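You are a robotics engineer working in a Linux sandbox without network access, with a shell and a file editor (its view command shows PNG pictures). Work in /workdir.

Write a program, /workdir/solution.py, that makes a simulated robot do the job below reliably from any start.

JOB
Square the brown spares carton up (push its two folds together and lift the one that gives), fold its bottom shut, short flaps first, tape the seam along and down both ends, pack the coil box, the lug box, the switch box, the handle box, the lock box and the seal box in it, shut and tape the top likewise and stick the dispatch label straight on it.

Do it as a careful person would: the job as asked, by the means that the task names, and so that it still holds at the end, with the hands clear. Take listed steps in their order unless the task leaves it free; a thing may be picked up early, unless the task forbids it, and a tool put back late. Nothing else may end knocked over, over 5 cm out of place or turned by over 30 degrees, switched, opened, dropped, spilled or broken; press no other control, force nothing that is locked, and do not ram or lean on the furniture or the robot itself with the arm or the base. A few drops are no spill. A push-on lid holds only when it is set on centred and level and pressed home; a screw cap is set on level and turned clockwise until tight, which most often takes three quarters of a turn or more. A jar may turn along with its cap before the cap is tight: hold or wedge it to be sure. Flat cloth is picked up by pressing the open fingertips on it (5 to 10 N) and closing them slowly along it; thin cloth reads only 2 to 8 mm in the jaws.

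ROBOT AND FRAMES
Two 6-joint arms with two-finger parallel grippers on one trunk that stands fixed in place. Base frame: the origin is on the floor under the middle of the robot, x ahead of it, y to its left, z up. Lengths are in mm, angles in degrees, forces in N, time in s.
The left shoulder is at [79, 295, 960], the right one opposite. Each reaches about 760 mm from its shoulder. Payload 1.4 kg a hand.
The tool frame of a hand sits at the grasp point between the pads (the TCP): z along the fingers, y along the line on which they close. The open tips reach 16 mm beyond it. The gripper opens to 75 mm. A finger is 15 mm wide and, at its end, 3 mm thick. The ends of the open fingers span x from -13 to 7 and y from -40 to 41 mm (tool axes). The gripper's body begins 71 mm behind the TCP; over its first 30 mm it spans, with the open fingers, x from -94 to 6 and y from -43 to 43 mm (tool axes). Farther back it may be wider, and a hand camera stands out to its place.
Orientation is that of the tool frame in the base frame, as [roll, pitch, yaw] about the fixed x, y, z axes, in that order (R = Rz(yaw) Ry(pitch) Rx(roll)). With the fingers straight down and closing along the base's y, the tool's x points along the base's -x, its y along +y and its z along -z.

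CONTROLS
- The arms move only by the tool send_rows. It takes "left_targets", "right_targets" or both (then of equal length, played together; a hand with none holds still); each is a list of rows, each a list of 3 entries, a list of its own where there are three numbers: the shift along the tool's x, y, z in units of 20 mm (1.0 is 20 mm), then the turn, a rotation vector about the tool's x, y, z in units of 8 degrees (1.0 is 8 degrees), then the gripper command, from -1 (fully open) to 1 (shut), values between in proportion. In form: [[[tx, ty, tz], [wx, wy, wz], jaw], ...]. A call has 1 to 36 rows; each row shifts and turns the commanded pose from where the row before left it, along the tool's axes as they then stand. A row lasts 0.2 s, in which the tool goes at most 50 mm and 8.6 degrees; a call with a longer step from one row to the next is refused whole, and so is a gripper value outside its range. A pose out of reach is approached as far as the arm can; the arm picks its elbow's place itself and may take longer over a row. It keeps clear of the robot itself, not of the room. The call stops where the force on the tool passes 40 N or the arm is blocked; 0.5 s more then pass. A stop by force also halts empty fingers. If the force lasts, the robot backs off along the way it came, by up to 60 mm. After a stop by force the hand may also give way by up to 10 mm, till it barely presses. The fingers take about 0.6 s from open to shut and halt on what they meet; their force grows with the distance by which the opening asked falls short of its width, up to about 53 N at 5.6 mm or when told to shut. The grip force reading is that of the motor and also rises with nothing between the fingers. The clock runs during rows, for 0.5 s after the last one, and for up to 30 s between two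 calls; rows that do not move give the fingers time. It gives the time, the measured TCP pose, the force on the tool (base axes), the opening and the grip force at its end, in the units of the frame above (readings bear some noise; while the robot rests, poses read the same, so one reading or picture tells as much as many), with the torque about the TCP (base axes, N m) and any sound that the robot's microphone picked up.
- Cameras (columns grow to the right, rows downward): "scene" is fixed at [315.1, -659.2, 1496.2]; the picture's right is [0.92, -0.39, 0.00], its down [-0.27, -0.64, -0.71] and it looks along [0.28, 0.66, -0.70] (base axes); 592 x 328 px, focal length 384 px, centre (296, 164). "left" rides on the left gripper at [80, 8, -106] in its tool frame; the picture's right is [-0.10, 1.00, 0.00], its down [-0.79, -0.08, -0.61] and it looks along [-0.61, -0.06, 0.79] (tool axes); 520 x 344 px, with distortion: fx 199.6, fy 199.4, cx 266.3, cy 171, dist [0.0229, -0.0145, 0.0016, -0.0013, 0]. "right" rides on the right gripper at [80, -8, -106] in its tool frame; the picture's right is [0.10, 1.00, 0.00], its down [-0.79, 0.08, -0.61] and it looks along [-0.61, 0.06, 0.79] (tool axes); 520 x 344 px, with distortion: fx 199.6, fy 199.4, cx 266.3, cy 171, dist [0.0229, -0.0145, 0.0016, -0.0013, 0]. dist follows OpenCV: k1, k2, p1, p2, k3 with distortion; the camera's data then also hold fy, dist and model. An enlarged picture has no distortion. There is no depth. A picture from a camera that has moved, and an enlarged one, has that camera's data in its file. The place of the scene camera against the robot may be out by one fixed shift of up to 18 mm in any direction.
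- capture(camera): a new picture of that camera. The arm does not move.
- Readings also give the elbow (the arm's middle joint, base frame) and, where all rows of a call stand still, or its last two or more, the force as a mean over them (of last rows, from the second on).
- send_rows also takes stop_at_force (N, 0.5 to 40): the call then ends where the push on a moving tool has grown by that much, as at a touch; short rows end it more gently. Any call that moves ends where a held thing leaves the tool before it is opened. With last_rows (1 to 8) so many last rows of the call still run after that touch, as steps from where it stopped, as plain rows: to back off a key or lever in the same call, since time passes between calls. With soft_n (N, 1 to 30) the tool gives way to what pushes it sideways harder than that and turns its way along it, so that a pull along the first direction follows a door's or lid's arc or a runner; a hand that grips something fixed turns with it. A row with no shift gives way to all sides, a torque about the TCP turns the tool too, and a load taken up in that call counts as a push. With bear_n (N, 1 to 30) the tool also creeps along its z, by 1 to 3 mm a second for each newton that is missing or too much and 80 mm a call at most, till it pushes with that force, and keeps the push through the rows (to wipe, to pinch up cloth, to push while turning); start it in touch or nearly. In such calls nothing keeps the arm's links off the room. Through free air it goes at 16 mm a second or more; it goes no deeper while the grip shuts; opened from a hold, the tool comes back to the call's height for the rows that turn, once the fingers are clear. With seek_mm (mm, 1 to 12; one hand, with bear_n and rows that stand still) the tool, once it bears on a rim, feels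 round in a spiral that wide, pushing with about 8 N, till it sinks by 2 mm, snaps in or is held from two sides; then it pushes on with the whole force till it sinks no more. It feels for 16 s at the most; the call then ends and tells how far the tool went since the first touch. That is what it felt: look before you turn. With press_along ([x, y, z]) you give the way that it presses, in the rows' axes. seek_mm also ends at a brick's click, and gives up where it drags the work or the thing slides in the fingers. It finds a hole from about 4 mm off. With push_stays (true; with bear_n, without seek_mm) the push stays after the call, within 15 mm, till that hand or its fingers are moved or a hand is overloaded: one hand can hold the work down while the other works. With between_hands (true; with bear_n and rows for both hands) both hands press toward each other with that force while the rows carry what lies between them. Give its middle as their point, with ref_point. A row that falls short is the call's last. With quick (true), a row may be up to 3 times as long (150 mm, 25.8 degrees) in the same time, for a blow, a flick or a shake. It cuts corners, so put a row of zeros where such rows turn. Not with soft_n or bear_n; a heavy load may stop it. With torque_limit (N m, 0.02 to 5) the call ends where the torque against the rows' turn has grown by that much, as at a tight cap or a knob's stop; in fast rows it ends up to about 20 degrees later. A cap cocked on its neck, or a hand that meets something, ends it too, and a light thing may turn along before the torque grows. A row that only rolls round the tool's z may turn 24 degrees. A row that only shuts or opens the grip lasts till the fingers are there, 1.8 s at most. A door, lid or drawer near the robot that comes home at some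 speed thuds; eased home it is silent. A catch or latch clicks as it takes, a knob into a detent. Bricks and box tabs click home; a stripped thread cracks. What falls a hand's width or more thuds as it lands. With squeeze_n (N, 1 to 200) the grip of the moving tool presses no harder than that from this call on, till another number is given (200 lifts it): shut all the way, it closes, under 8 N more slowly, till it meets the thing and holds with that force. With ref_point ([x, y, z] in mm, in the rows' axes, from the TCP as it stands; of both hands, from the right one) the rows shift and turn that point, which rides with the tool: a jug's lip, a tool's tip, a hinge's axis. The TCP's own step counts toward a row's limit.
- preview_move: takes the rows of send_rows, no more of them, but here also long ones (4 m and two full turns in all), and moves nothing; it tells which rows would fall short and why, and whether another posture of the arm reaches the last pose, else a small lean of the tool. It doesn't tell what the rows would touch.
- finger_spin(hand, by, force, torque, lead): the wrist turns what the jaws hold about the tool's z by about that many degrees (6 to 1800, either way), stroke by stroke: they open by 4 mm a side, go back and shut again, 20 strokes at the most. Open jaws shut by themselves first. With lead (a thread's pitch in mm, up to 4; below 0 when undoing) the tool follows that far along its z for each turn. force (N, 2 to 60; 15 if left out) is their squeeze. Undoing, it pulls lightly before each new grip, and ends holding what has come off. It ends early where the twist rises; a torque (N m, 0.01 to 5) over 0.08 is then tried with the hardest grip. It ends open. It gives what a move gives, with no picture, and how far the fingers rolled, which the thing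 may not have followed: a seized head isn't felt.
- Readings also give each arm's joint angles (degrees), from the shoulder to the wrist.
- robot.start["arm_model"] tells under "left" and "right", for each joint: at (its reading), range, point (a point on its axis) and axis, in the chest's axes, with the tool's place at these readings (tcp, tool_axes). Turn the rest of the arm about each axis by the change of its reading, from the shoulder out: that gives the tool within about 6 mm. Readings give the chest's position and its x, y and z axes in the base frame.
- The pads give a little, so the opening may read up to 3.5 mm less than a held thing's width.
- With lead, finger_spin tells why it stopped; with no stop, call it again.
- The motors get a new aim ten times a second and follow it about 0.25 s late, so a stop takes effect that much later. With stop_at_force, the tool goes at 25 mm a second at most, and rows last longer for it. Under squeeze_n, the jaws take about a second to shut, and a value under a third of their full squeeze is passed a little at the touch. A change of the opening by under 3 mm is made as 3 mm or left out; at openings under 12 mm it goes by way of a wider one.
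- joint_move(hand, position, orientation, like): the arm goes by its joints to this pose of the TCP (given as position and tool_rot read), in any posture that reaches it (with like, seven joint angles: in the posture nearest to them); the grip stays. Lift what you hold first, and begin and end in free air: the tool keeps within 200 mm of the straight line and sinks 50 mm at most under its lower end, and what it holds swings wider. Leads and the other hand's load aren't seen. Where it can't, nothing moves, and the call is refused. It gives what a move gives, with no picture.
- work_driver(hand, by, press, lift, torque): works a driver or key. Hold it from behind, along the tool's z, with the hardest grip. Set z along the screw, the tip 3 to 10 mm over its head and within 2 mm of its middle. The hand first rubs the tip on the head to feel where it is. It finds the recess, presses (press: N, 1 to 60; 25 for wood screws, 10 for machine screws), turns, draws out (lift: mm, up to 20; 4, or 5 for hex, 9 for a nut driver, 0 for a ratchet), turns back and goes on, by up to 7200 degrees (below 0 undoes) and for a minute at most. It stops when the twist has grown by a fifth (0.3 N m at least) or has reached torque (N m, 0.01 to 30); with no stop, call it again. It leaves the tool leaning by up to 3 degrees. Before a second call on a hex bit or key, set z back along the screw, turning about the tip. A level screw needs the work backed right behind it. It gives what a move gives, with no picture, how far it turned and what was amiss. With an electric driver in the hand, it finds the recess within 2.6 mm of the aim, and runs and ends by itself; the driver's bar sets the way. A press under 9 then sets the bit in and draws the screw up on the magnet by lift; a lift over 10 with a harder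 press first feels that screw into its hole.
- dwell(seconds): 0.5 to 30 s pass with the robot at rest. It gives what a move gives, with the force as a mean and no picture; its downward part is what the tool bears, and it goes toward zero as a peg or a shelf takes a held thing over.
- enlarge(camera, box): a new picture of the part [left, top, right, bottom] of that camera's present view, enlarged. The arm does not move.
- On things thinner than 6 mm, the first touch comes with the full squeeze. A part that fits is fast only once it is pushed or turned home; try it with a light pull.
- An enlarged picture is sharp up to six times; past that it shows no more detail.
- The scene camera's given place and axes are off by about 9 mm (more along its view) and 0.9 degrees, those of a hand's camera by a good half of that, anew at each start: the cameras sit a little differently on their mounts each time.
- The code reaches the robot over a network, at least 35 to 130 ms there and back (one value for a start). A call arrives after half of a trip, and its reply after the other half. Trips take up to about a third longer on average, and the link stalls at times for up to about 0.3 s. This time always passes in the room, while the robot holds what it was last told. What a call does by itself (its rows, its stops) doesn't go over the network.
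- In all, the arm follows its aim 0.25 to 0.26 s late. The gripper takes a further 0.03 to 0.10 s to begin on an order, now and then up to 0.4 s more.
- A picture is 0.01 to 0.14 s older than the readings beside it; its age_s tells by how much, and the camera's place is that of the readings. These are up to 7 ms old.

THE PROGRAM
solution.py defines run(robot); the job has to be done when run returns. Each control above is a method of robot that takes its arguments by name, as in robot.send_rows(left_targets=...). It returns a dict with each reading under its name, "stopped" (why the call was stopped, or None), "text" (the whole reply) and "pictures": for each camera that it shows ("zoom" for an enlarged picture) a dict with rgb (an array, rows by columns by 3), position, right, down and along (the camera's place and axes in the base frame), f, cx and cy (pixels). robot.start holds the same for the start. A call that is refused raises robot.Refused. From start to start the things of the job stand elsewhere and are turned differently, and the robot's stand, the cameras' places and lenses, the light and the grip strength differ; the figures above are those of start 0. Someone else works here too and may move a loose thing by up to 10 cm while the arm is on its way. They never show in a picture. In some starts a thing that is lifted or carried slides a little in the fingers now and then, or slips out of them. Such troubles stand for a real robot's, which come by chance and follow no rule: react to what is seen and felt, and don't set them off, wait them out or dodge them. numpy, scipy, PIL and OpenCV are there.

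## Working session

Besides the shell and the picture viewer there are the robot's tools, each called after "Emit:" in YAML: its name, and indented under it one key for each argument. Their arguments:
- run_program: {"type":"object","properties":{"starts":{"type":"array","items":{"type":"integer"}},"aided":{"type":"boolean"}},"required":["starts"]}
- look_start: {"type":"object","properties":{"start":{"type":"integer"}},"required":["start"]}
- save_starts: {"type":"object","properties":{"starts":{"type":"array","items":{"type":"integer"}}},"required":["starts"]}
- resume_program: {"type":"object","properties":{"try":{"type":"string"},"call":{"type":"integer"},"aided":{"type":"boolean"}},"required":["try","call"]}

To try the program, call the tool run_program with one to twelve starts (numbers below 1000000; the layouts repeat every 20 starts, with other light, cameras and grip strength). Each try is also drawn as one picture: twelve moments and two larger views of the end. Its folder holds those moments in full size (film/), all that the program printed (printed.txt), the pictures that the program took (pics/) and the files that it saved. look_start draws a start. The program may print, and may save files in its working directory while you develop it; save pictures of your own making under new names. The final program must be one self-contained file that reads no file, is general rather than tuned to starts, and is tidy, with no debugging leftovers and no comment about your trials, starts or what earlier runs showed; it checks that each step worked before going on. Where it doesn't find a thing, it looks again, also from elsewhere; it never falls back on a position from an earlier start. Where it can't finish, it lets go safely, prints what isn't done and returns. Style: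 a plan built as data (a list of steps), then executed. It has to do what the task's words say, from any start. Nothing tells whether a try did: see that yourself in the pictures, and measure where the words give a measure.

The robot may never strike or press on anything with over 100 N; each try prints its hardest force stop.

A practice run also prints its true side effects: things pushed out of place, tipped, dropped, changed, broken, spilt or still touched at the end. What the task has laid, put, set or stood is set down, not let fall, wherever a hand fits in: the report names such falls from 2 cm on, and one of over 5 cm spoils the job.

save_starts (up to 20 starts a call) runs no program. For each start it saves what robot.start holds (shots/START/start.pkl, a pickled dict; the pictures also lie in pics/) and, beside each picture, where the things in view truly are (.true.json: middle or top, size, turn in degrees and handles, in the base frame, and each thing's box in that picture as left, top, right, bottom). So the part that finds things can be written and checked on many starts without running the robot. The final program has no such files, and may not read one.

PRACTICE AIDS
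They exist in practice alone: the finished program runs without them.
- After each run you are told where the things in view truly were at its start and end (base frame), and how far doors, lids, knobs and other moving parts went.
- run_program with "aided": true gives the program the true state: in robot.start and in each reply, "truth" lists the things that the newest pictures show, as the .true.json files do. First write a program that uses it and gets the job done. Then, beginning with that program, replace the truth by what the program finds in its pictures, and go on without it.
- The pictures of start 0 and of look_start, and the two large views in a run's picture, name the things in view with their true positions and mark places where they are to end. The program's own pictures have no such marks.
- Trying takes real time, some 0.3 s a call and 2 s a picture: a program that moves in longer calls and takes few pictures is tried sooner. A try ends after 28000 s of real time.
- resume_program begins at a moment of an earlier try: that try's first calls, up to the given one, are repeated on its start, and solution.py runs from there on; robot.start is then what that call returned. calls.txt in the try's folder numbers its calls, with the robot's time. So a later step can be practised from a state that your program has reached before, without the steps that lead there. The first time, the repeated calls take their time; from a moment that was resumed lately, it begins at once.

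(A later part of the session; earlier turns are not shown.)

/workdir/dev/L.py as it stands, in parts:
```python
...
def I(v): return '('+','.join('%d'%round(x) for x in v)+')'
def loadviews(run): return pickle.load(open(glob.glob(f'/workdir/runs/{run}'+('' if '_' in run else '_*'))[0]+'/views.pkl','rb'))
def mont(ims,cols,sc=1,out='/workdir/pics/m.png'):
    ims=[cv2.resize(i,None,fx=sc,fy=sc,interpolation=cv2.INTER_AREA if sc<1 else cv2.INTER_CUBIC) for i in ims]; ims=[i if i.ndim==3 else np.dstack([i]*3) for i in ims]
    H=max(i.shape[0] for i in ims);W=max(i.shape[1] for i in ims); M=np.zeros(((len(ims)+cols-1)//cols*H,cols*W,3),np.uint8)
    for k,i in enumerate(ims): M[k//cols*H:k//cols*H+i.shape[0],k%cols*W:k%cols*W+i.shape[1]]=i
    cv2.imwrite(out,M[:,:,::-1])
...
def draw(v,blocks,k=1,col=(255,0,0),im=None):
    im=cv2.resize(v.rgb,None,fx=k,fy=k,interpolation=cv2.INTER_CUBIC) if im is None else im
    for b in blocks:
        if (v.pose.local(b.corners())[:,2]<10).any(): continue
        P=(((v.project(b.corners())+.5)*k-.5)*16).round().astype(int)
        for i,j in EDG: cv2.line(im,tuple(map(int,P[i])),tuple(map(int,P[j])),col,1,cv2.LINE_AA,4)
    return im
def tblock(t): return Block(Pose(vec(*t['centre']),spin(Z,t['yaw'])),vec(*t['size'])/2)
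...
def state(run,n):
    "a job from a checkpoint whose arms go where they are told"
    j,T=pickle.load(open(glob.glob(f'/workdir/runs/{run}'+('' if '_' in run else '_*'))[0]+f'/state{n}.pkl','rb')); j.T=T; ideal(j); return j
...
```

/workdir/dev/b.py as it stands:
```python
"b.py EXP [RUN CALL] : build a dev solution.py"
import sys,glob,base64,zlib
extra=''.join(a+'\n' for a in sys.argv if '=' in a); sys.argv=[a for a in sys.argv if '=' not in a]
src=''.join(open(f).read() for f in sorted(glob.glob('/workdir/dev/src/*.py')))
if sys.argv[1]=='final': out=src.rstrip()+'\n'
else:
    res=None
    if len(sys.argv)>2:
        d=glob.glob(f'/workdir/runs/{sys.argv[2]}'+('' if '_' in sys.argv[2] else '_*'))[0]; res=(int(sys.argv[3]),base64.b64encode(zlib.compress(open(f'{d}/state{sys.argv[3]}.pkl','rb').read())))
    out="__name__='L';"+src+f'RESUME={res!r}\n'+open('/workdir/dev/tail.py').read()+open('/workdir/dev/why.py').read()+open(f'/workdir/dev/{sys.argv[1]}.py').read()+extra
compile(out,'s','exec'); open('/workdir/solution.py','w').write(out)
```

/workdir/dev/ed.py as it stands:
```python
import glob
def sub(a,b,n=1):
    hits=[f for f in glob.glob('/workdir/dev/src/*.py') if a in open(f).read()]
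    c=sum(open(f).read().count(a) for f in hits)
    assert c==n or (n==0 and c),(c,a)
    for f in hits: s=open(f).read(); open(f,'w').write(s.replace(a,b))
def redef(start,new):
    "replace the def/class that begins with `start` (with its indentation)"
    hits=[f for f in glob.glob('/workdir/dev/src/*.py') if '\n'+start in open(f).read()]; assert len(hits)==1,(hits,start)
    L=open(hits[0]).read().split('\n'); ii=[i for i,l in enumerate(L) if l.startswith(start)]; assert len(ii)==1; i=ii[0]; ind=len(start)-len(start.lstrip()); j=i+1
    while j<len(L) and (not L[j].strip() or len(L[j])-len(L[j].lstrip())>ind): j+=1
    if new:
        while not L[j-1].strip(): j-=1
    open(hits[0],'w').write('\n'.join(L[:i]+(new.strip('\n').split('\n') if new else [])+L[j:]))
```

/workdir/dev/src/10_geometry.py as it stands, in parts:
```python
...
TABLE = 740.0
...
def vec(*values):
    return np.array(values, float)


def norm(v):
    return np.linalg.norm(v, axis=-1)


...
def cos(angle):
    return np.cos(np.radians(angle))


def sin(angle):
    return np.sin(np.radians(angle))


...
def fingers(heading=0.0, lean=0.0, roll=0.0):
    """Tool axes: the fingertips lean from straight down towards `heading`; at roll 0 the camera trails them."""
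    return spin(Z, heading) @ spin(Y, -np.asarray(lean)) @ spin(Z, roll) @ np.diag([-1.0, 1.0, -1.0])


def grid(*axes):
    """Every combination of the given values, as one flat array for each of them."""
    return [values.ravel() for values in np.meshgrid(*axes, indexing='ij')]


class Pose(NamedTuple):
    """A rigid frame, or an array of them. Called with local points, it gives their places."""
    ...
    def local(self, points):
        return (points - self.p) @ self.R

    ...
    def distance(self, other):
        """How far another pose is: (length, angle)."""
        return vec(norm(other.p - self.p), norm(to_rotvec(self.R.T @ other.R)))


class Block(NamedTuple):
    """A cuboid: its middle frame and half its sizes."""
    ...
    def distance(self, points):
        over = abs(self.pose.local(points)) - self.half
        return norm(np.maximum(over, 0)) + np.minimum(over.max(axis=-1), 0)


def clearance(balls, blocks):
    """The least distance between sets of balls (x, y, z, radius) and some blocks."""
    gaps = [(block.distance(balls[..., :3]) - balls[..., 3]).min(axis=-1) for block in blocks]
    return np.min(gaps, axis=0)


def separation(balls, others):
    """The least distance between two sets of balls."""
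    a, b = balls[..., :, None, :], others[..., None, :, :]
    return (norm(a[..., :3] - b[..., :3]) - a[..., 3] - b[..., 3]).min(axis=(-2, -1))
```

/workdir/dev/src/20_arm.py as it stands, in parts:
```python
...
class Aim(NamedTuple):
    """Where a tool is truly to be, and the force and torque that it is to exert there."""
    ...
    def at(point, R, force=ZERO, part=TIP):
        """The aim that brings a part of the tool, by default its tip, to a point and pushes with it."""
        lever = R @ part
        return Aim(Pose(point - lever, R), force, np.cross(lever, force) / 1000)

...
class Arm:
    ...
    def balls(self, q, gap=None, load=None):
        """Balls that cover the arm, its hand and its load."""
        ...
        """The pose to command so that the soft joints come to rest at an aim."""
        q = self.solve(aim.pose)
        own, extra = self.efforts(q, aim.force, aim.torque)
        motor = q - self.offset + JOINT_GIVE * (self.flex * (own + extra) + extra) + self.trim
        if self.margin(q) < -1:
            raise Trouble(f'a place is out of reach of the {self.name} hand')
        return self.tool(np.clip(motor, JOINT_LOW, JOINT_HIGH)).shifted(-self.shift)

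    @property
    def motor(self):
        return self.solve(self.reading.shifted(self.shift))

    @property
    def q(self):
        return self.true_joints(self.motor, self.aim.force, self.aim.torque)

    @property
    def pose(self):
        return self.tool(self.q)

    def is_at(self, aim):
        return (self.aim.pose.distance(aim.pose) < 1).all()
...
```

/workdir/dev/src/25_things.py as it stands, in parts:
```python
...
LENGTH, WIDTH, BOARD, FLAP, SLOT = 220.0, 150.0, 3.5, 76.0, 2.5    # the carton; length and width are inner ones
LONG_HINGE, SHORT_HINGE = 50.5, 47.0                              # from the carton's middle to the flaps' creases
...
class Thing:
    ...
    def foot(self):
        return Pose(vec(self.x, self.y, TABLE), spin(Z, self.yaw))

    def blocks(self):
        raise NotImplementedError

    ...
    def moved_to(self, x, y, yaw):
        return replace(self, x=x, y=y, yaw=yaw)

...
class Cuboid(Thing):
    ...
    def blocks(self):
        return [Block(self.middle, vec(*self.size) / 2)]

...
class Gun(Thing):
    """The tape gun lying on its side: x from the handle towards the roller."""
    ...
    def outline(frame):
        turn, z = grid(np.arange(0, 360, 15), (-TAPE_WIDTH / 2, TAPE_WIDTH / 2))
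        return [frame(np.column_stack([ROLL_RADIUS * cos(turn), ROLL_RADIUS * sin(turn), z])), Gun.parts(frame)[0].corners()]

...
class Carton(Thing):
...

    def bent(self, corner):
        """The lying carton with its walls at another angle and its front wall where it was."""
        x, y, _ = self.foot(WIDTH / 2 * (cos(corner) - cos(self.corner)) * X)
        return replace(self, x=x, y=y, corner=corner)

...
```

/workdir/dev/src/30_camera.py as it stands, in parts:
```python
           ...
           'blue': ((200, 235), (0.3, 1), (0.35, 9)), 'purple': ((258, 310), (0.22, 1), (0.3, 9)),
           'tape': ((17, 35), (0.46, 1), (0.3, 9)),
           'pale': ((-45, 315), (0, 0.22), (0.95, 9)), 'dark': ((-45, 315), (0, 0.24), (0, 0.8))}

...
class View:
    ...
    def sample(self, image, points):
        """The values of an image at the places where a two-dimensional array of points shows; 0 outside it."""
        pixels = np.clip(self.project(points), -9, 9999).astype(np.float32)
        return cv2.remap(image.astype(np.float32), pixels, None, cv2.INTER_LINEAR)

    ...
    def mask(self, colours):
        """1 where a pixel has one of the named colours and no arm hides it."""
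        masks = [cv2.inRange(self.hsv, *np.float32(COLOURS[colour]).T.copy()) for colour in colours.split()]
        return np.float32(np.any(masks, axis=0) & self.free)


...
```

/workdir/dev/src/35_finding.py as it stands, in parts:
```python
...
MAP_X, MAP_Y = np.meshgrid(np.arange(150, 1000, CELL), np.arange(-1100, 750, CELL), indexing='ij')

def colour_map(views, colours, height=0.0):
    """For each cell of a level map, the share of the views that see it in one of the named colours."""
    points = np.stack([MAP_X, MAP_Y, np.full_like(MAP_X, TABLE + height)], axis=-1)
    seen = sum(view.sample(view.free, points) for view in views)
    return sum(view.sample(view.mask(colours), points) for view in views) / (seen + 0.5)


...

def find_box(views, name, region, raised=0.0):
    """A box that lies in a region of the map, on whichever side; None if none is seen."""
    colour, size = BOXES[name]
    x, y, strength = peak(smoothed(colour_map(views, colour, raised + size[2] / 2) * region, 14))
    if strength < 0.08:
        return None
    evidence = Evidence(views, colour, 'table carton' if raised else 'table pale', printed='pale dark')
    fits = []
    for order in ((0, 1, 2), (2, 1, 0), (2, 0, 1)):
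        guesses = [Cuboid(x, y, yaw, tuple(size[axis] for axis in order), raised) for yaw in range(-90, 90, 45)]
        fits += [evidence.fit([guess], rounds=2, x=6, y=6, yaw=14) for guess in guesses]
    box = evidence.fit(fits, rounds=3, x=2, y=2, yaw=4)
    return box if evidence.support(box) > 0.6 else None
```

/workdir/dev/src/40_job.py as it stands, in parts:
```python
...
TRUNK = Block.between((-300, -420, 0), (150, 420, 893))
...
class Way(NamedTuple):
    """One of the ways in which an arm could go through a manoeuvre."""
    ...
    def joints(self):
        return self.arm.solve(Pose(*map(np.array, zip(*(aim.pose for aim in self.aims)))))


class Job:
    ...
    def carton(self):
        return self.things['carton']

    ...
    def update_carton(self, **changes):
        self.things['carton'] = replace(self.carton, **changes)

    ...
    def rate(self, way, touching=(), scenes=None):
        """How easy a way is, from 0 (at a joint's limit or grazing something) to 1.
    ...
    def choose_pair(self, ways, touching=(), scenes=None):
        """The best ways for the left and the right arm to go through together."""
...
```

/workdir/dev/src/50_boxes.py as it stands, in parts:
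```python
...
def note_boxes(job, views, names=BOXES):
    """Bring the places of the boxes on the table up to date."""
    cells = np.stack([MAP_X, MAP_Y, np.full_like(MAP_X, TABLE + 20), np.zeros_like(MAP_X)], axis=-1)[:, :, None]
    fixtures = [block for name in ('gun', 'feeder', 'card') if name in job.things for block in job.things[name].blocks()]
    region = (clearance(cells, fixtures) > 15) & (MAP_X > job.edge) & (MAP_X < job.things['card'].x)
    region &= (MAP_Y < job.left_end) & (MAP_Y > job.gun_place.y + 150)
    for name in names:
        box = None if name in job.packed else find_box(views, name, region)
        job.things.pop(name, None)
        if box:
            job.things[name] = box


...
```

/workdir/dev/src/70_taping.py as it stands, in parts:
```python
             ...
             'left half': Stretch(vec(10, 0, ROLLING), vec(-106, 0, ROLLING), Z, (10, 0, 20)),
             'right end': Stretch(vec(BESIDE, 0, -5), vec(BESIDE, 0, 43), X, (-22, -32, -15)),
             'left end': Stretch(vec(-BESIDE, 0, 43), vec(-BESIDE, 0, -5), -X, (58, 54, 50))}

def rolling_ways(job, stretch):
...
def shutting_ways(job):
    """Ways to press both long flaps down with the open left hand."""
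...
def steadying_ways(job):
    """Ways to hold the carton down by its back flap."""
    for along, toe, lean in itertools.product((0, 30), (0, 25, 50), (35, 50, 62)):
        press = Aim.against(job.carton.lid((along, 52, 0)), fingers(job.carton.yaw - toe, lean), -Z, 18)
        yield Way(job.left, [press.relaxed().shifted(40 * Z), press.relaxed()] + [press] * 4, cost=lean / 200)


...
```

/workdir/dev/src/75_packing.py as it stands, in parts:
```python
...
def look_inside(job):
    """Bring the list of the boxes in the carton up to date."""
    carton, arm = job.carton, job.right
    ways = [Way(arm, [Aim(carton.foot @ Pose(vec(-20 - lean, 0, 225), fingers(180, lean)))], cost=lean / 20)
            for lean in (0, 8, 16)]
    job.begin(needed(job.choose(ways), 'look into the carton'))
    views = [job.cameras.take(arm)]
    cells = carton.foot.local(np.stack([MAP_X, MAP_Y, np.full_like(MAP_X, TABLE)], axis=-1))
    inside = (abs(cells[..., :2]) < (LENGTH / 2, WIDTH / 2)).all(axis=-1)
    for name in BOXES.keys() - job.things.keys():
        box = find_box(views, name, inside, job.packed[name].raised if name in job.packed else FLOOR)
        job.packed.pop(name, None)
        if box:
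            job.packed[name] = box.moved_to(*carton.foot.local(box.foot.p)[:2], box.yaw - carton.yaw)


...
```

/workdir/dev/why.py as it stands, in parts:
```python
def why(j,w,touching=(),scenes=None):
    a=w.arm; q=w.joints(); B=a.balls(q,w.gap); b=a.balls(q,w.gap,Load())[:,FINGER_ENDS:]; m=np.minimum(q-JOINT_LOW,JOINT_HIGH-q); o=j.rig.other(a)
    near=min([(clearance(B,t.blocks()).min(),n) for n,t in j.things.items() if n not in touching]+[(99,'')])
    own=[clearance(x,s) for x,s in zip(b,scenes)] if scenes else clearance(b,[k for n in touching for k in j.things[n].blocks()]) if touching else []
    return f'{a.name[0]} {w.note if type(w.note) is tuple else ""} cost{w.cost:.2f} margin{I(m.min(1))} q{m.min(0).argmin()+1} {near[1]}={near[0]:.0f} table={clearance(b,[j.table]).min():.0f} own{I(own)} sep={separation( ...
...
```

```bash
cd /workdir/dev; cat > x_.py <<'E'
from L import *
V,T,j=loadviews('055')
mont([np.uint8(v.rgb*(.6+.4*v.free[...,None])) for v in V[-4:]],2,.8)
E
python3 x_.py
```

```text
(no output)
```

View /workdir/pics/m.png

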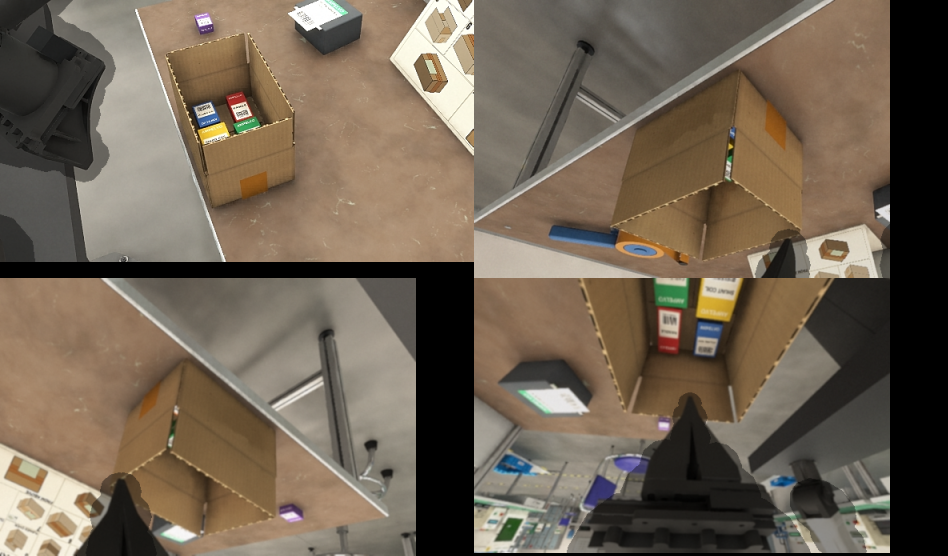

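```bash
cd /workdir/dev; cat > y_.py <<'E'
from ed import *
sub("""    ways = [Way(arm, [Aim(carton.foot @ Pose(vec(-20 - lean, 0, 225), fingers(180, lean)))], cost=lean / 20)
            for lean in (0, 8, 16)]
""","""    ways = [Way(arm, [Aim.at(carton.foot((45, -20, 330)), carton.foot.R @ fingers(180 - toe, lean), part=arm.mount.p)],
                cost=(lean + toe) / 40) for lean in (-22, -14) for toe in (0, 15, 30)]
""")
E
python3 y_.py; python3 b.py g2 054 590 STOP=29; cat > x_.py <<'E'
from L import *
j=state('055',608); j.cameras.take=lambda a:sys.exit(); look_inside(j)
E
python3 x_.py
```

```text
Traceback (most recent call last):
  File "/workdir/dev/x_.py", line 2, in <module>
    j=state('055',608); j.cameras.take=lambda a:sys.exit(); look_inside(j)
                                                            ~~~~~~~~~~~^^^
  File "src", line 1981, in look_inside
  File "src", line 1211, in needed
L.Trouble: there is no way to look into the carton
```

Emit:
resume_program:
  try: "054_start0"
  call: 590
  aided: true

```text
start 0: the program ran to its end; ended at 976 s after 24 calls; force stops 0; side effects: none; picture: runs/056_start0/film.png
truly, at the start (base frame, mm): brown spares carton middle [493.0, -65.0, 742.0], turned -75.0 degrees; coil box middle [620.0, 199.0, 759.0], turned -93.0 degrees; brown spares carton inside top [450.0, -76.0, 818.0], turned -75.0 degrees; lug box middle [615.0, 103.0, 757.0], turned 108.0 degrees; switch box middle [524.0, 132.0, 755.0], turned -177.0 degrees; handle box middle [436.0, 208.0, 754.0], turned -80.0 degrees; lock box middle [573.0, 320.0, 753.0], turned -13.0 degrees; seal box middle [492.0, 302.0, 752.0], turned -3.0 degrees; dispatch label middle [725.0, 154.0, 815.0], turned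 -79.0 degrees; brown spares carton front bottom flap middle [407.0, -88.0, 742.0], turned to 0.0 degrees (shut 90.0, open 0.0); brown spares carton left bottom flap middle [402.0, -53.0, 748.0], turned to 0.0 degrees (shut 90.0, open 0.0); brown spares carton back bottom flap middle [445.0, -233.0, 751.0], turned to 0.0 degrees (shut 90.0, open 0.0); brown spares carton left wall middle [484.0, -31.0, 748.0], turned to 2.0 degrees (shut 90.0, open 0.0); brown spares carton back wall middle [531.0, -210.0, 751.0], turned to 178.0 degrees (shut 90.0, open 0.0); brown spares carton left top flap middle [567.0, -10.0, 748.0], turned to 0.0 degrees (shut 90.0, open 0.0); brown spares carton front top flap middle [579.0, -43.0, 742.0], turned to 0.0 degrees (shut 90.0, open 0.0)
truly, at the end (base frame, mm): brown spares carton middle [513.0, -69.0, 792.0], turned -90.0 degrees; coil box middle [404.0, -68.0, 764.0], turned -1.0 degrees; lug box middle [469.0, -75.0, 763.0], turned 2.0 degrees; switch box middle [405.0, 5.0, 762.0], turned -180.0 degrees; handle box middle [472.0, -1.0, 761.0], turned -1.0 degrees; lock box middle [573.0, 320.0, 753.0], turned -13.0 degrees; seal box middle [492.0, 302.0, 752.0], turned -3.0 degrees; dispatch label middle [725.0, 154.0, 815.0], turned -79.0 degrees; brown spares carton left top flap middle [436.0, 44.0, 877.0], turned to -0.7 degrees (shut 90.0, open 0.0); brown spares carton right top flap middle [436.0, -180.0, 877.0], turned to -0.0 degrees (shut 90.0, open 0.0); brown spares carton back top flap middle [360.0, -67.0, 881.0], turned to 0.9 degrees (shut 90.0, open 0.0); brown spares carton left wall middle [436.0, 44.0, 792.0], turned to 90.6 degrees (shut 90.0, open 0.0); brown spares carton right wall middle [436.0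, -180.0, 792.0], turned to 90.6 degrees (shut 90.0, open 0.0); brown spares carton back wall middle [359.0, -67.0, 792.0], turned to 89.4 degrees (shut 90.0, open 0.0); brown spares carton front top flap middle [513.0, -69.0, 881.0], turned to -0.9 degrees (shut 90.0, open 0.0); brown spares carton left bottom flap middle [435.0, 6.0, 746.0], turned to 89.9 degrees (shut 90.0, open 0.0)
truly, parts that move: brown spares carton front bottom flap turns from 90 (shut) to 0 (open) degrees: 0 at the start, 0 to 90.2 on the way, 90.2 at the end; brown spares carton left bottom flap turns from 90 (shut) to 0 (open) degrees: 0 at the start, 0 to 89.9 on the way, 89.9 at the end; brown spares carton back bottom flap turns from 90 (shut) to 0 (open) degrees: 0 at the start, 0 to 0 on the way, 0 at the end; brown spares carton left wall turns from 90 (shut) to 0 (open) degrees: 2 at the start, 2 to 90.6 on the way, 90.6 at the end; brown spares carton back wall turns from 90 (shut) to 0 (open) degrees: 178 at the start, 89.4 to 178 on the way, 89.4 at the end; brown spares carton left top flap turns from 90 (shut) to 0 (open) degrees: 0 at the start, -1.1 to 0.6 on the way, -0.7 at the end; brown spares carton front top flap turns from 90 (shut) to 0 (open) degrees: 0 at the start, -0.9 to 0 on the way, -0.9 at the end; brown spares carton back top flap turns from 90 (shut) to 0 (open) degrees: 0.9 at the start, 0.9 to 0.9 on the way, 0.9 at the end
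EXC Trouble('there is no way to take the lock box')
```

```bash
cd /workdir/dev; W=250 ./lg | tail -n +7
```

```text
== 23 pack the lock box 0
   NO WAY l  cost0.75 margin(52,51) q3 carton=2 table=19 own(91,35) sep=250
   NO WAY r  cost0.94 margin(2,4) q6 carton=-18 table=60 own(92,29) sep=270
Traceback (most recent call last):
  File "solution.py", line 2077, in run
    try: experiment(job)
         ~~~~~~~~~~^^^^^
  File "solution.py", line 2143, in experiment
    job.packed={n:b.moved_to(*job.carton.foot.local(b.foot.p)[:2],90) for n,b in job.packed.items()}; _e(job)
                                                                                                      ~~^^^^^
  File "solution.py", line 2136, in experiment
    s.act(job,*s.args); ok=s.done(job,*s.args); report(job); log('   ok',ok,'cpu',round(time.process_time()-t))
    ~~~~~^^^^^^^^^^^^^
  File "solution.py", line 1969, in pack
    move_box(job, name, vec(job.edge + 60, job.carton.y + 200), ways_on=ways_to)
    ~~~~~~~~^^^^^^^^^^^^^^^^^^^^^^^^^^^^^^^^^^^^^^^^^^^^^^^^^^^^^^^^^^^^^^^^^^^^
  File "solution.py", line 1348, in move_box
    taken, box, held = pick_box(job, name, lambda box: [way for arm in job.arms for way in grasps(arm, box)])
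                       ~~~~~~~~^^^^^^^^^^^^^^^^^^^^^^^^^^^^^^^^^^^^^^^^^^^^^^^^^^^^^^^^^^^^^^^^^^^^^^^^^^^^^^
  File "solution.py", line 1297, in pick_box
    way = needed(job.choose(ways_to(planned), [name]), f'take the {name} box')
  File "solution.py", line 1211, in needed
    raise Trouble(f'there is no way to {what}')
L.Trouble: there is no way to take the lock box
```

```bash
cd /workdir/dev; cat > y_.py <<'E'
from ed import *
sub('''np.minimum(over.max(axis=-1), 0)
''','''np.minimum(over.max(axis=-1), 0)

    def hides(self, points, eye):
        eye = self.pose.local(eye)
        shares = np.array([(sign * self.half - eye) / (self.pose.local(points) - eye + 1e-9) for sign in (-1, 1)])
        return shares.min(axis=0).max(axis=-1) < np.minimum(shares.max(axis=0).min(axis=-1), 1)
''')
redef("def colour_map(",'''
def colour_map(views, colours, height=0.0, screen=None):
    """For each cell of a level map, the share of the views that see it, past any screen, in one of the named colours."""
    points = np.stack([MAP_X, MAP_Y, np.full_like(MAP_X, TABLE + height)], axis=-1)
    coloured, seen = 0, 0.5
    for view in views:
        clear = ~screen.hides(points, view.pose.p) if screen else 1
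        coloured = coloured + clear * view.sample(view.mask(colours), points)
        seen = seen + clear * view.sample(view.free, points)
    return coloured / seen
''')
sub("def find_box(views, name, region, raised=0.0):","def find_box(views, name, region, raised=0.0, screen=None):")
sub("raised + size[2] / 2) * region","raised + size[2] / 2, screen) * region")
sub("else find_box(views, name, region)","else find_box(views, name, region, screen=job.carton.hull)")
sub('''    def bent(self, corner):''','''    @property
    def hull(self):
        slant = WIDTH / 2 * vec(abs(cos(self.corner)), sin(self.corner), 0)
        return Block(self.middle, slant + (LENGTH / 2 + 2 * BOARD, BOARD, LONG_HINGE + FLAP))

    def bent(self, corner):''')
E
python3 y_.py; cat > x_.py <<'E'
from L import *
V,T,j=loadviews('056'); print(j.things['lock']); note_boxes(j,V[-3:],['lock']); print(j.things['lock'])
j=state('055',608); a=j.right; c=j.carton
for h in (330,370):
  for lean in (-22,-14,-8):
    for toe in (0,20,40): print(h,lean,toe,why(j,Way(a,[Aim.at(c.foot((45,-20,h)),c.foot.R@fingers(180-toe,lean),part=a.mount.p)])))
E
python3 x_.py
```

```text
Cuboid(x=np.float64(429.0), y=np.float64(-169.5), yaw=np.float64(88.0), size=(26, 50, 42), raised=0.0)Traceback (most recent call last):
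  File "/workdir/dev/x_.py", line 2, in <module>
    V,T,j=loadviews('056'); print(j.things['lock']); note_boxes(j,V[-3:],['lock']); print(j.things['lock'])
                                                                                          ~~~~~~~~^^^^^^^^
KeyError: 'lock'
```

```bash
cd /workdir/dev; sed -i "2s/.*/V,T,j=loadviews('056'); print([v.n for v in V]); note_boxes(j,V[3:6],['lock']); print(j.things.get('lock'))/" x_.py; python3 x_.py
```

```text
[605, 606, 607, 609, 610, 611, 612, 613, 614]
None
330 -22 0 r  cost0.00 margin(-10) q4 carton=39 table=219 own() sep=125
330 -22 20 r  cost0.00 margin(-29) q4 carton=40 table=214 own() sep=161
330 -22 40 r  cost0.00 margin(-30) q4 carton=31 table=207 own() sep=204
330 -14 0 r  cost0.00 margin(-7) q4 carton=41 table=232 own() sep=127
330 -14 20 r  cost0.00 margin(-24) q4 carton=50 table=228 own() sep=160
330 -14 40 r  cost0.00 margin(-25) q4 carton=47 table=219 own() sep=201
330 -8 0 r  cost0.00 margin(-4) q4 carton=44 table=243 own() sep=131
330 -8 20 r  cost0.00 margin(-21) q4 carton=58 table=239 own() sep=162
330 -8 40 r  cost0.00 margin(-21) q4 carton=60 table=231 own() sep=201
370 -22 0 r  cost0.00 margin(-24) q4 carton=62 table=259 own() sep=124
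370 -22 20 r  cost0.00 margin(-33) q4 carton=48 table=247 own() sep=158
370 -22 40 r  cost0.00 margin(-34) q4 carton=38 table=238 own() sep=200
370 -14 0 r  cost0.00 margin(-22) q4 carton=67 table=272 own() sep=130
370 -14 20 r  cost0.00 margin(-28) q4 carton=57 table=259 own() sep=161
370 -14 40 r  cost0.00 margin(-28) q4 carton=50 table=250 own() sep=200
370 -8 0 r  cost0.00 margin(-20) q4 carton=72 table=283 own() sep=137
370 -8 20 r  cost0.00 margin(-25) q4 carton=65 table=270 own() sep=165
370 -8 40 r  cost0.00 margin(-24) q4 carton=62 table=261 own() sep=201
```

```bash
cd /workdir/dev; cat > x_.py <<'E'
from L import *
V,T,j=loadviews('056'); mont([np.uint8(v.rgb*(.6+.4*v.mask('orange')[...,None])) for v in V[3:6]],3,.7)
j=state('055',608); a=j.right
for x,y in ((340,-145),(470,-145),(320,-65),(450,-65)):
 c=j.things['carton']=j.carton.moved_to(x,y,-90)
 print(x,y,[(lean,toe,round(j.rate(Way(a,[Aim.at(c.foot((95,-20,305)),c.foot.R@fingers(180+toe,lean),part=a.mount.p)])),1).item()) for lean in (-12,-4) for toe in (0,15,30)])
E
sed -i 's/round(j.rate(\(.*\)),1).item()/round(float(j.rate(\1)),1)/' x_.py; python3 x_.py
```

```text
340 -145 [(-12, 0, 1.0), (-12, 15, 1.0), (-12, 30, 0.2), (-4, 0, 1.0), (-4, 15, 1.0), (-4, 30, -0.1)]
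470 -145 [(-12, 0, 0.8), (-12, 15, 1.0), (-12, 30, 0.2), (-4, 0, 0.9), (-4, 15, 1.0), (-4, 30, -0.1)]
320 -65 [(-12, 0, 1.0), (-12, 15, 1.0), (-12, 30, 0.2), (-4, 0, 1.0), (-4, 15, 1.0), (-4, 30, -0.1)]
450 -65 [(-12, 0, 0.1), (-12, 15, 0.9), (-12, 30, 0.2), (-4, 0, 0.4), (-4, 15, 1.0), (-4, 30, -0.1)]
```

View /workdir/pics/m.png

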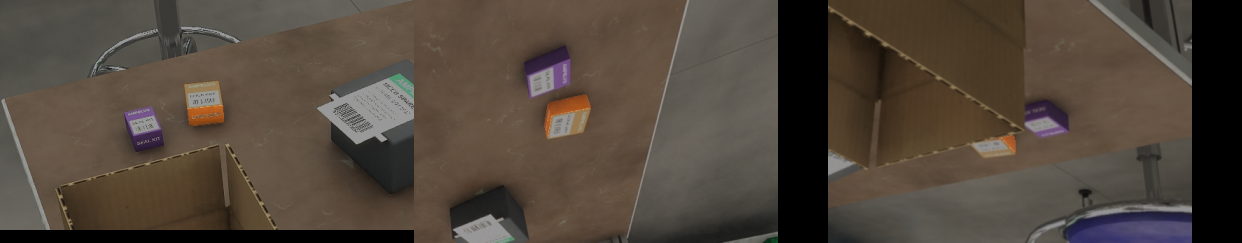

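```bash
cd /workdir/dev; cat > x_.py <<'E'
from L import *
np.set_printoptions(precision=2)
def st(run):
  V,T,j=loadviews(run); t=T['lock box']; G=getattr(j,'G',Pose()); b=tblock(t); P=G@b.pose
  for v in V:
    if v.hsv is None or v.focal[0]/norm(v.pose.p-P.p)<.7: continue
    x,y=grid(np.linspace(-18,18,15),np.linspace(-22,22,19)); pts=P(np.stack([x,y,0*x+13],-1))[None]
    if v.sample(v.free,pts).min()<.9: continue
    h=v.sample(v.hsv,pts)[0]; rgb=v.sample(v.rgb,pts)[0]; k=h[:,1]>np.percentile(h[:,1],75); print(run,v.n,v.arm and v.arm.name[0],np.median(h[k],0),I(np.median(rgb[k],0)))
for r in ('056','030_start1','030_start9','029_start7'):
    try: st(r)
    except Exception as e: print(r,e)
E
python3 x_.py
```

```text
056 609 None [34.04  0.45  1.55] (253,209,142)
056 610 l [33.66  0.45  1.56] (252,201,133)
056 611 r [31.26  0.38  1.32] (217,176,124)
030_start1 'View' object has no attribute 'hsv'
030_start9 'View' object has no attribute 'hsv'
029_start7 [Errno 2] No such file or directory: '/workdir/runs/029_start7/views.pkl'
```

```bash
cd /workdir/dev; cat > y_.py <<'E'
from ed import *
sub("'table carton' if raised else 'table pale'","'shade' if raised else 'table'")
sub("'tape': ((17, 35), (0.46, 1), (0.3, 9)),\n","'tape': ((17, 35), (0.46, 1), (0.3, 9)), 'shade': ((25, 46), (0.3, 0.66), (0.1, 1.25)),\n")
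sub("""carton.foot((45, -20, 330)), carton.foot.R @ fingers(180 - toe, lean), part=arm.mount.p)],
                cost=(lean + toe) / 40) for lean in (-22, -14) for toe in (0, 15, 30)]""","""carton.foot((90, -15, 305)), carton.foot.R @ fingers(180 + toe, lean), part=arm.mount.p)],
                cost=lean / 20) for lean in (-12, -4) for toe in (0, 15)]""")
E
python3 y_.py;  cat > x_.py <<'E'
from L import *
V,T,j=loadviews('056'); note_boxes(j,V[3:6],['lock']); print(j.things.get('lock'),j.G(T['lock box']['centre']))
j=state('055',608); j.cameras.take=lambda a:sys.exit(); look_inside(j)
E
python3 x_.py && python3 b.py g2 054 590 STOP=29
```

```text
Cuboid(x=np.float64(561.5), y=np.float64(321.0), yaw=np.float64(-14.0), size=(42, 50, 26), raised=0.0) [566.8 319.6 753. ]
   way r  cost-0.60 margin(14) q4 carton=23 table=210 own() sep=166
```

Emit:
resume_program:
  try: "054_start0"
  call: 590
  aided: true

```text
start 0: the program ran to its end; ended at 1223 s after 159 calls; force stops 0; side effects: spares gun is still touched; picture: runs/057_start0/film.png
truly, at the start (base frame, mm): brown spares carton middle [493.0, -65.0, 742.0], turned -75.0 degrees; coil box middle [620.0, 199.0, 759.0], turned -93.0 degrees; brown spares carton inside top [450.0, -76.0, 818.0], turned -75.0 degrees; lug box middle [615.0, 103.0, 757.0], turned 108.0 degrees; switch box middle [524.0, 132.0, 755.0], turned -177.0 degrees; handle box middle [436.0, 208.0, 754.0], turned -80.0 degrees; lock box middle [573.0, 320.0, 753.0], turned -13.0 degrees; seal box middle [492.0, 302.0, 752.0], turned -3.0 degrees; dispatch label middle [725.0, 154.0, 815.0], turned -79.0 degrees; brown spares carton front bottom flap middle [407.0, -88.0, 742.0], turned to 0.0 degrees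 (shut 90.0, open 0.0); brown spares carton left bottom flap middle [402.0, -53.0, 748.0], turned to 0.0 degrees (shut 90.0, open 0.0); brown spares carton back bottom flap middle [445.0, -233.0, 751.0], turned to 0.0 degrees (shut 90.0, open 0.0); brown spares carton left wall middle [484.0, -31.0, 748.0], turned to 2.0 degrees (shut 90.0, open 0.0); brown spares carton back wall middle [531.0, -210.0, 751.0], turned to 178.0 degrees (shut 90.0, open 0.0); brown spares carton left top flap middle [567.0, -10.0, 748.0], turned to 0.0 degrees (shut 90.0, open 0.0); brown spares carton front top flap middle [579.0, -43.0, 742.0], turned to 0.0 degrees (shut 90.0, open 0.0)
truly, at the end (base frame, mm): brown spares carton middle [485.0, -71.0, 792.0], turned -43.0 degrees; seal box middle [512.0, -157.0, 759.0], turned -132.0 degrees; dispatch label middle [725.0, 154.0, 815.0], turned -79.0 degrees; blue tape gun middle [384.0, -538.0, 976.0], turned 42.0 degrees; brown spares carton left top flap middle [378.0, -76.0, 841.0], turned to 87.7 degrees (shut 90.0, open 0.0); brown spares carton left wall middle [351.0, -50.0, 792.0], turned to 90.6 degrees (shut 90.0, open 0.0); brown spares carton back top flap middle [400.0, -160.0, 866.0], turned to 53.1 degrees (shut 90.0, open 0.0); brown spares carton right top flap middle [486.0, -177.0, 841.0], turned to 87.7 degrees (shut 90.0, open 0.0); brown spares carton front top flap middle [465.0, -93.0, 866.0], turned to 53.2 degrees (shut 90.0, open 0.0); brown spares carton right wall middle [514.0, -203.0, 792.0], turned to 90.6 degrees (shut 90.0, open 0.0); brown spares carton back wall middle [379.0, -182.0, 792.0], turned to 89.4 degrees (shut 90.0, open 0.0)
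truly, parts that move: brown spares carton front bottom flap turns from 90 (shut) to 0 (open) degrees: 0 at the start, 0 to 90.2 on the way, 90 at the end; brown spares carton left bottom flap turns from 90 (shut) to 0 (open) degrees: 0 at the start, 0 to 89.9 on the way, 89.7 at the end; brown spares carton back bottom flap turns from 90 (shut) to 0 (open) degrees: 0 at the start, 0 to 90.2 on the way, 90 at the end; brown spares carton left wall turns from 90 (shut) to 0 (open) degrees: 2 at the start, 2 to 90.6 on the way, 90.6 at the end; brown spares carton back wall turns from 90 (shut) to 0 (open) degrees: 178 at the start, 89.4 to 178 on the way, 89.4 at the end; brown spares carton left top flap turns from 90 (shut) to 0 (open) degrees: 0 at the start, -4.3 to 143.5 on the way, 87.7 at the end; brown spares carton front top flap turns from 90 (shut) to 0 (open) degrees: 0 at the start, -0.9 to 90.3 on the way, 53.2 at the end; brown spares carton back top flap turns from 90 (shut) to 0 (open) degrees: 0.9 at the start, 0.9 to 90.3 on the way, 53.1 at the end
```

```bash
cd /workdir/dev; W=250 ./lg | tail -n +7
```

```text
== 23 pack the lock box 0
   seen (433,-75,-90) corner 89  (0,0,0,0) | true lt=-1 lw=90 c(517,-77,792) -91 90
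   carton err (2,1) in: co(0,-32,-3)0/(-1,-34) lu(5,33,-3)2/(6,30) sw(-73,-31,-1)1/(-72,-40) ha(-69,35,-1)-1/(-71,35) lo(78,-28,-1)3/(81,-31)
   ok True cpu 2
CHECKPOINT 644 pack the lock box t 1026.6
== 24 pack the seal box 0
   seen (433,-76,-90) corner 89  (0,0,0,0) | true lt=-1 lw=90 c(517,-77,792) -91 90
   carton err (2,1) in: co(0,-32,-3)0/(-3,-33) lu(5,33,-3)2/(6,31) sw(-73,-31,-1)1/(-75,-40) ha(-69,35,-1)-1/(-68,34) lo(78,-28,-1)3/(83,-29) se(77,33,-1)2/(80,31)
   ok True cpu 2
CHECKPOINT 676 pack the seal box t 1073.0
== 25 fold the short top flaps 0
    wait #688 l(432,2,814) e(-2,8,-4) F(-1,-2,2) g0 r(429,-156,812) e(-5,-7,-6) F(-1,2,1) g0 lb=89 lt=143 lw=90 rb=89 rt=143 c(517,-77,792) -91 90
   seen (433,-76,-90) corner 89  (0,104,0,104) | true lt=86 lw=90 rt=86 c(517,-77,792) -91 90
   carton err (2,1) in: co(0,-32,-3)0/(-3,-33) lu(5,33,-3)2/(6,31) sw(-73,-31,-1)1/(-75,-40) ha(-69,35,-1)-1/(-68,34) lo(78,-28,-1)3/(83,-29) se(77,33,-1)2/(80,31)
   ok True cpu 3
CHECKPOINT 695 fold the short top flaps t 1117.3
== 26 turn the carton for taping its top 0
   seen (424,-126,-43) corner 89  (0,104,0,104) | true bb=90 lt=86 lw=90 rt=86 c(485,-71,792) -43 90
   carton err (2,0) in: co(0,-32,-3)-1/(-3,-33) lu(5,32,-3)2/(6,31) sw(-74,-31,-1)0/(-75,-40) ha(-67,36,-1)-2/(-68,34) lo(79,-29,-1)2/(83,-29) se(78,32,-1)1/(80,31)
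   ok True cpu 2
CHECKPOINT 714 turn the carton for taping its top t 1150.0
== 27 fold the long top flaps 0
    wait #727 l(435,-103,860) e(-25,-19,3) F(-2,-2,11) g0 r(393,-152,853) e(6,-3,10) F(-2,-4,13) g0 bb=90 bt=90 fb=90 ft=90 lt=90 rt=90 c(485,-71,792) -43 90
   seen (424,-126,-43) corner 89  (53,104,54,104) | true bb=90 bt=53 ft=53 lt=87 lw=90 rt=87 c(485,-71,792) -43 90
   carton err (1,0) in: co(0,-32,-3)-1/(-3,-33) lu(6,33,-3)2/(6,31) sw(-74,-31,-1)0/(-75,-40) ha(-67,36,-1)-2/(-68,34) lo(79,-29,-1)2/(83,-29) se(78,32,-1)1/(80,31)
   ok True cpu 3
CHECKPOINT 734 fold the long top flaps t 1197.3
== 28 fetch the tape gun again 0
   seen (424,-126,-43) corner 89  (53,104,54,104) | true bt=53 ft=53 lt=87 lw=90 rt=87 c(485,-71,792) -43 90
   carton err (1,0) in: co(0,-32,-3)-1/(-3,-33) lu(6,33,-3)2/(6,31) sw(-74,-31,-1)0/(-75,-40) ha(-67,36,-1)-2/(-68,34) lo(79,-29,-1)2/(83,-29) se(78,32,-1)1/(80,31)
   ok True cpu 0
CHECKPOINT 749 fetch the tape gun again t 1223.1
```

```bash
cd /workdir/dev; cat > x_.py <<'E'
from L import *
import L; L.WHY=0
j=state('057',749); j.update_carton(front=90,back=90,left=90,right=90)
for lower in (0,90):
 for x,y in ((330,-125),(360,-125),(390,-125),(425,-125),(450,-125)):
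  j.update_carton(x=x,y=y,yaw=-41,lower=lower); out=[]
  for n,s in STRETCHES.items():
    holds=steadying_ways(j) if n.startswith('left') else shutting_ways(j); W=list(rolling_ways(j,s))
    p=j.choose_pair([*holds,*W],['carton']) if max(j.rate(w,['carton']) for w in W)>0 else None
    out.append(n+' '+I([10*j.rate(w,['carton']) for w in W])+'tr'+I([clearance(w.arm.balls(w.joints()),[TRUNK]).min() for w in W])+(' sep%d'%separation(*[w.arm.balls(w.joints(),w.gap) for w in p]).min() if p else ' NONE'))
  print(lower,x,*out)
E
python3 x_.py
```

```text
0 330 right half (10,10,10)tr(30,30,30) sep44 left half (10,10,10)tr(30,30,30) sep16 right end (10,10,10)tr(30,30,30) sep164 left end (9,10,10)tr(17,22,23) sep59
0 360 right half (10,10,10)tr(30,30,30) sep44 left half (10,10,10)tr(30,30,30) sep16 right end (10,10,10)tr(30,30,30) sep164 left end (10,10,10)tr(30,30,30) sep57
0 390 right half (10,10,10)tr(30,30,30) sep44 left half (10,10,10)tr(30,30,30) sep16 right end (10,10,10)tr(30,30,30) sep164 left end (10,10,10)tr(30,30,30) sep45
0 425 right half (10,10,10)tr(30,30,30) sep44 left half (10,10,10)tr(30,30,30) sep16 right end (10,10,10)tr(30,30,30) sep164 left end (10,10,10)tr(30,30,30) sep48
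0 450 right half (10,10,10)tr(30,30,30) sep44 left half (10,10,10)tr(30,30,30) sep16 right end (10,0,10)tr(30,30,30) sep164 left end (10,10,10)tr(30,30,30) sep43
90 330 right half (10,10,10)tr(30,30,30) sep41 left half (10,10,10)tr(30,30,30) sep16 right end (10,10,10)tr(30,30,30) sep164 left end (-21,-18,-15)tr(-29,-24,-19) NONE
90 360 right half (10,10,10)tr(30,30,30) sep44 left half (10,10,10)tr(30,30,30) sep16 right end (10,10,10)tr(30,30,30) sep164 left end (-20,-15,-11)tr(-27,-20,-14) NONE
90 390 right half (10,10,10)tr(30,30,30) sep44 left half (10,10,10)tr(30,30,30) sep16 right end (10,10,10)tr(30,30,30) sep164 left end (-20,-15,-11)tr(-27,-20,-14) NONE
90 425 right half (10,10,10)tr(30,30,30) sep44 left half (10,10,10)tr(30,30,30) sep16 right end (10,10,10)tr(30,30,30) sep164 left end (-14,-11,-6)tr(-19,-13,-5) NONE
90 450 right half (10,10,10)tr(30,30,30) sep44 left half (10,10,10)tr(30,30,30) sep16 right end (10,10,10)tr(30,30,30) sep164 left end (-4,5,10)tr(-3,10,18) sep52
```

```bash
cd /workdir/dev; cat > x_.py <<'E'
from L import *
import L; L.WHY=0
j=state('057',749); j.update_carton(front=90,back=90,left=90,right=90); j.things.pop('card')
for yaw in (-41,-50,-58,-66):
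 for y in (-185,-125,-65):
  out=[]
  for x in (335,380,450):
   j.update_carton(x=x,y=y,yaw=yaw,lower=90)
   out.append(I([10*max(j.rate(w,['carton']) for w in rolling_ways(j,s)) for n,s in STRETCHES.items()]))
  print(yaw,y,*out)
j.update_carton(x=360,y=-125,yaw=-41)
for lean in (58,50,46,42):
    w=next(rolling_ways(j,STRETCHES['left end']._replace(leans=[lean]))); B=w.arm.balls(w.joints()); d=TRUNK.distance(B[...,:3])-B[...,3]; k=np.unravel_index(d.argmin(),d.shape); g=w.aims[3].pose@j.held_gun.in_tool
    print(lean,d.min(1),k,B[k],B.shape,'roll clear',j.carton.blocks()[4].distance(Gun.outline(g)[0]).min(), min(b.distance(Gun.outline(g)[0]).min() for b in j.carton.blocks()))
E
python3 x_.py
```

```text
-41 -185 (10,10,10,-11) (10,10,10,-11) (10,10,10,8)
-41 -125 (10,10,10,-11) (10,10,10,-11) (10,10,10,10)
-41 -65 (10,10,10,-11) (10,10,10,-11) (10,10,10,10)
-50 -185 (10,10,10,-11) (10,10,10,-11) (10,10,10,10)
-50 -125 (10,10,10,-11) (10,10,10,-11) (10,10,10,10)
-50 -65 (10,10,10,-11) (10,10,10,-11) (10,10,10,10)
-58 -185 (10,10,10,-11) (10,10,10,-11) (10,10,10,10)
-58 -125 (10,10,10,-11) (10,10,10,-11) (10,10,10,10)
-58 -65 (10,10,10,-11) (10,10,10,-11) (10,10,10,10)
-66 -185 (10,10,10,-11) (10,10,10,-3) (10,10,10,10)
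-66 -125 (10,10,10,-11) (10,10,10,-3) (10,10,10,10)
-66 -65 (10,10,10,-11) (10,10,10,-3) (10,10,10,10)
58 [ 15.1  21.3  21.3 -26.7 -26.7 -26.7] (np.int64(3), np.int64(27)) [107.2 -73.1 888.3  22. ] (6, 63, 4) roll clear 170.63701105939674 34.68573643120494
50 [ 29.9  30.2  30.2 -13.9 -13.9 -13.9] (np.int64(3), np.int64(27)) [118.5 -82.9 901.1  22. ] (6, 63, 4) roll clear 157.90163772115676 27.730009959221594
46 [30.2 30.2 30.2 -8.3 -8.3 -8.3] (np.int64(3), np.int64(27)) [124.7 -88.3 906.7  22. ] (6, 63, 4) roll clear 150.75177363264083 24.49310039975251
42 [30.2 30.2 30.2 -3.3 -3.3 -3.3] (np.int64(3), np.int64(27)) [131.1 -93.8 911.7  22. ] (6, 63, 4) roll clear 143.5327733688017 21.806819657598865
```

```bash
cd /workdir/dev; cat > x_.py <<'E'
from L import *
V,T,j=loadviews('057'); A=[v for v in V if v.n>734]; print([(v.n,v.arm and v.arm.name[0]) for v in A])
V2,T,j2=loadviews('049'); B=[v for v in V2 if 298<v.n<312]; print([(v.n,v.arm and v.arm.name[0]) for v in B])
mont([A[0].rgb,A[1].rgb,draw(A[2],[TRUNK]),B[-2].rgb],2,1)
E
python3 x_.py
```

```text
[(736, 'r'), (738, 'r'), (739, None), (742, 'r')]
[(299, 'l'), (300, None), (301, 'l'), (309, None), (310, 'r')]
```

View /workdir/pics/m.png

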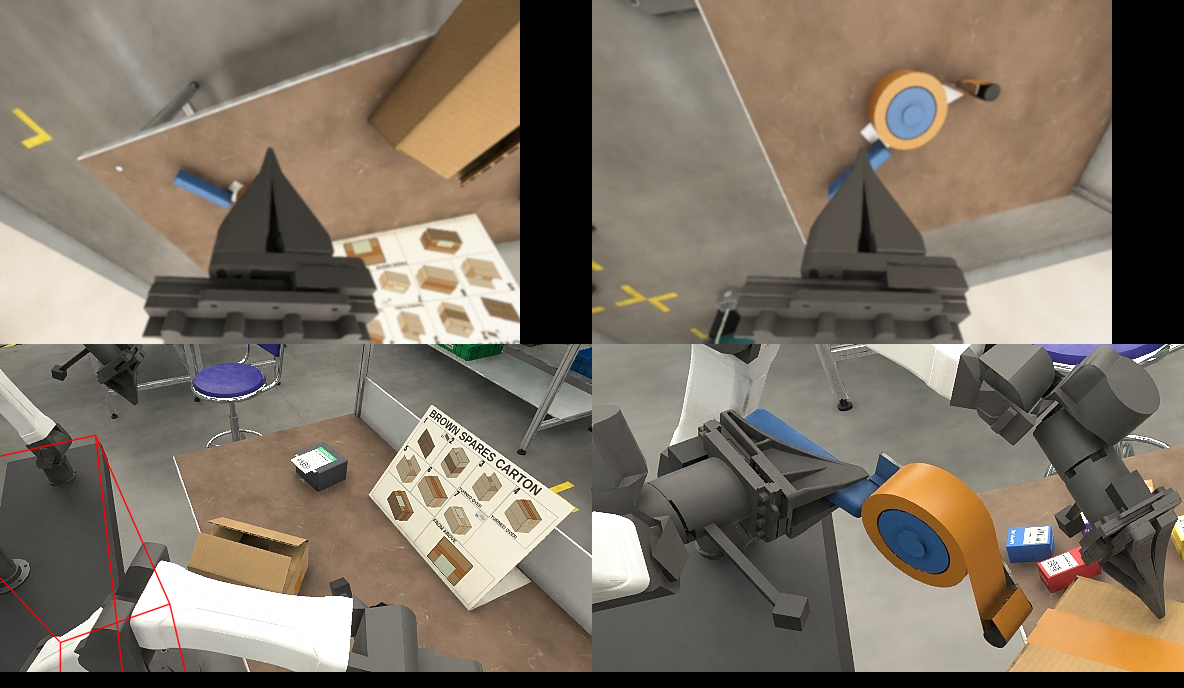

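```bash
cd /workdir/dev; cat > y_.py <<'E'
from ed import *
sub("vec(-BESIDE, 0, -5), -X, (58, 54, 50))","vec(-BESIDE, 0, -2), -X, (58, 50, 42, 36))")
sub("vec(BESIDE, 0, -5), vec","vec(BESIDE, 0, -2), vec")
sub("itertools.product((0, 30), (0, 25, 50), (35, 50, 62))","itertools.product((0, 30, 60), (0, 25, 50, 75), (35, 50, 62))")
sub("[press] * 4, cost=lean / 200)","[press] * 4, cost=lean / 200 + along / 300, note=(along, toe, lean))")
E
python3 y_.py; cat > x_.py <<'E'
from L import *
import L; L.WHY=0
j=state('057',749); j.update_carton(front=90,back=90,left=90,right=90)
for lower in (0,90):
 for x,y in ((330,-125),(390,-125),(425,-125),(450,-125)):
  j.update_carton(x=x,y=y,yaw=-41,lower=lower); out=[]
  for n,s in list(STRETCHES.items())[1::2]:
    holds=steadying_ways(j) if n.startswith('left') else shutting_ways(j); W=list(rolling_ways(j,s))
    p=j.choose_pair([*holds,*W],['carton']) if max(j.rate(w,['carton']) for w in W)>0 else None
    out.append(n+' '+I([10*j.rate(w,['carton']) for w in W])+(' sep%d'%separation(*[w.arm.balls(w.joints(),w.gap) for w in p]).min()+str([w.note for w in p]) if p else ' NONE'))
  print(lower,x,*out)
E
python3 x_.py
```

```text
0 330 left half (10,10,10) sep33[(60, 75, 62), 20] left end (10,10,10,10) sep59[(0, 25, 35), 58]
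0 390 left half (10,10,10) sep23[(60, 50, 62), 10] left end (10,10,10,10) sep45[(0, 50, 35), 58]
0 425 left half (10,10,10) sep23[(60, 50, 62), 10] left end (10,10,10,10) sep48[(0, 25, 50), 58]
0 450 left half (10,10,10) sep16[(0, 50, 62), 0] left end (10,10,10,10) sep43[(0, 25, 50), 58]
90 330 left half (10,10,10) sep33[(60, 75, 62), 20] left end (-21,-15,-6,1) sep41[(0, 75, 35), 36]
90 390 left half (10,10,10) sep23[(60, 50, 62), 10] left end (-18,-9,-2,2) sep51[(0, 75, 50), 36]
90 425 left half (10,10,10) sep23[(60, 50, 62), 10] left end (-14,-4,7,10) sep60[(30, 50, 62), 36]
90 450 left half (10,10,10) sep23[(60, 50, 62), 10] left end (-2,10,10,10) sep52[(0, 50, 50), 50]
```

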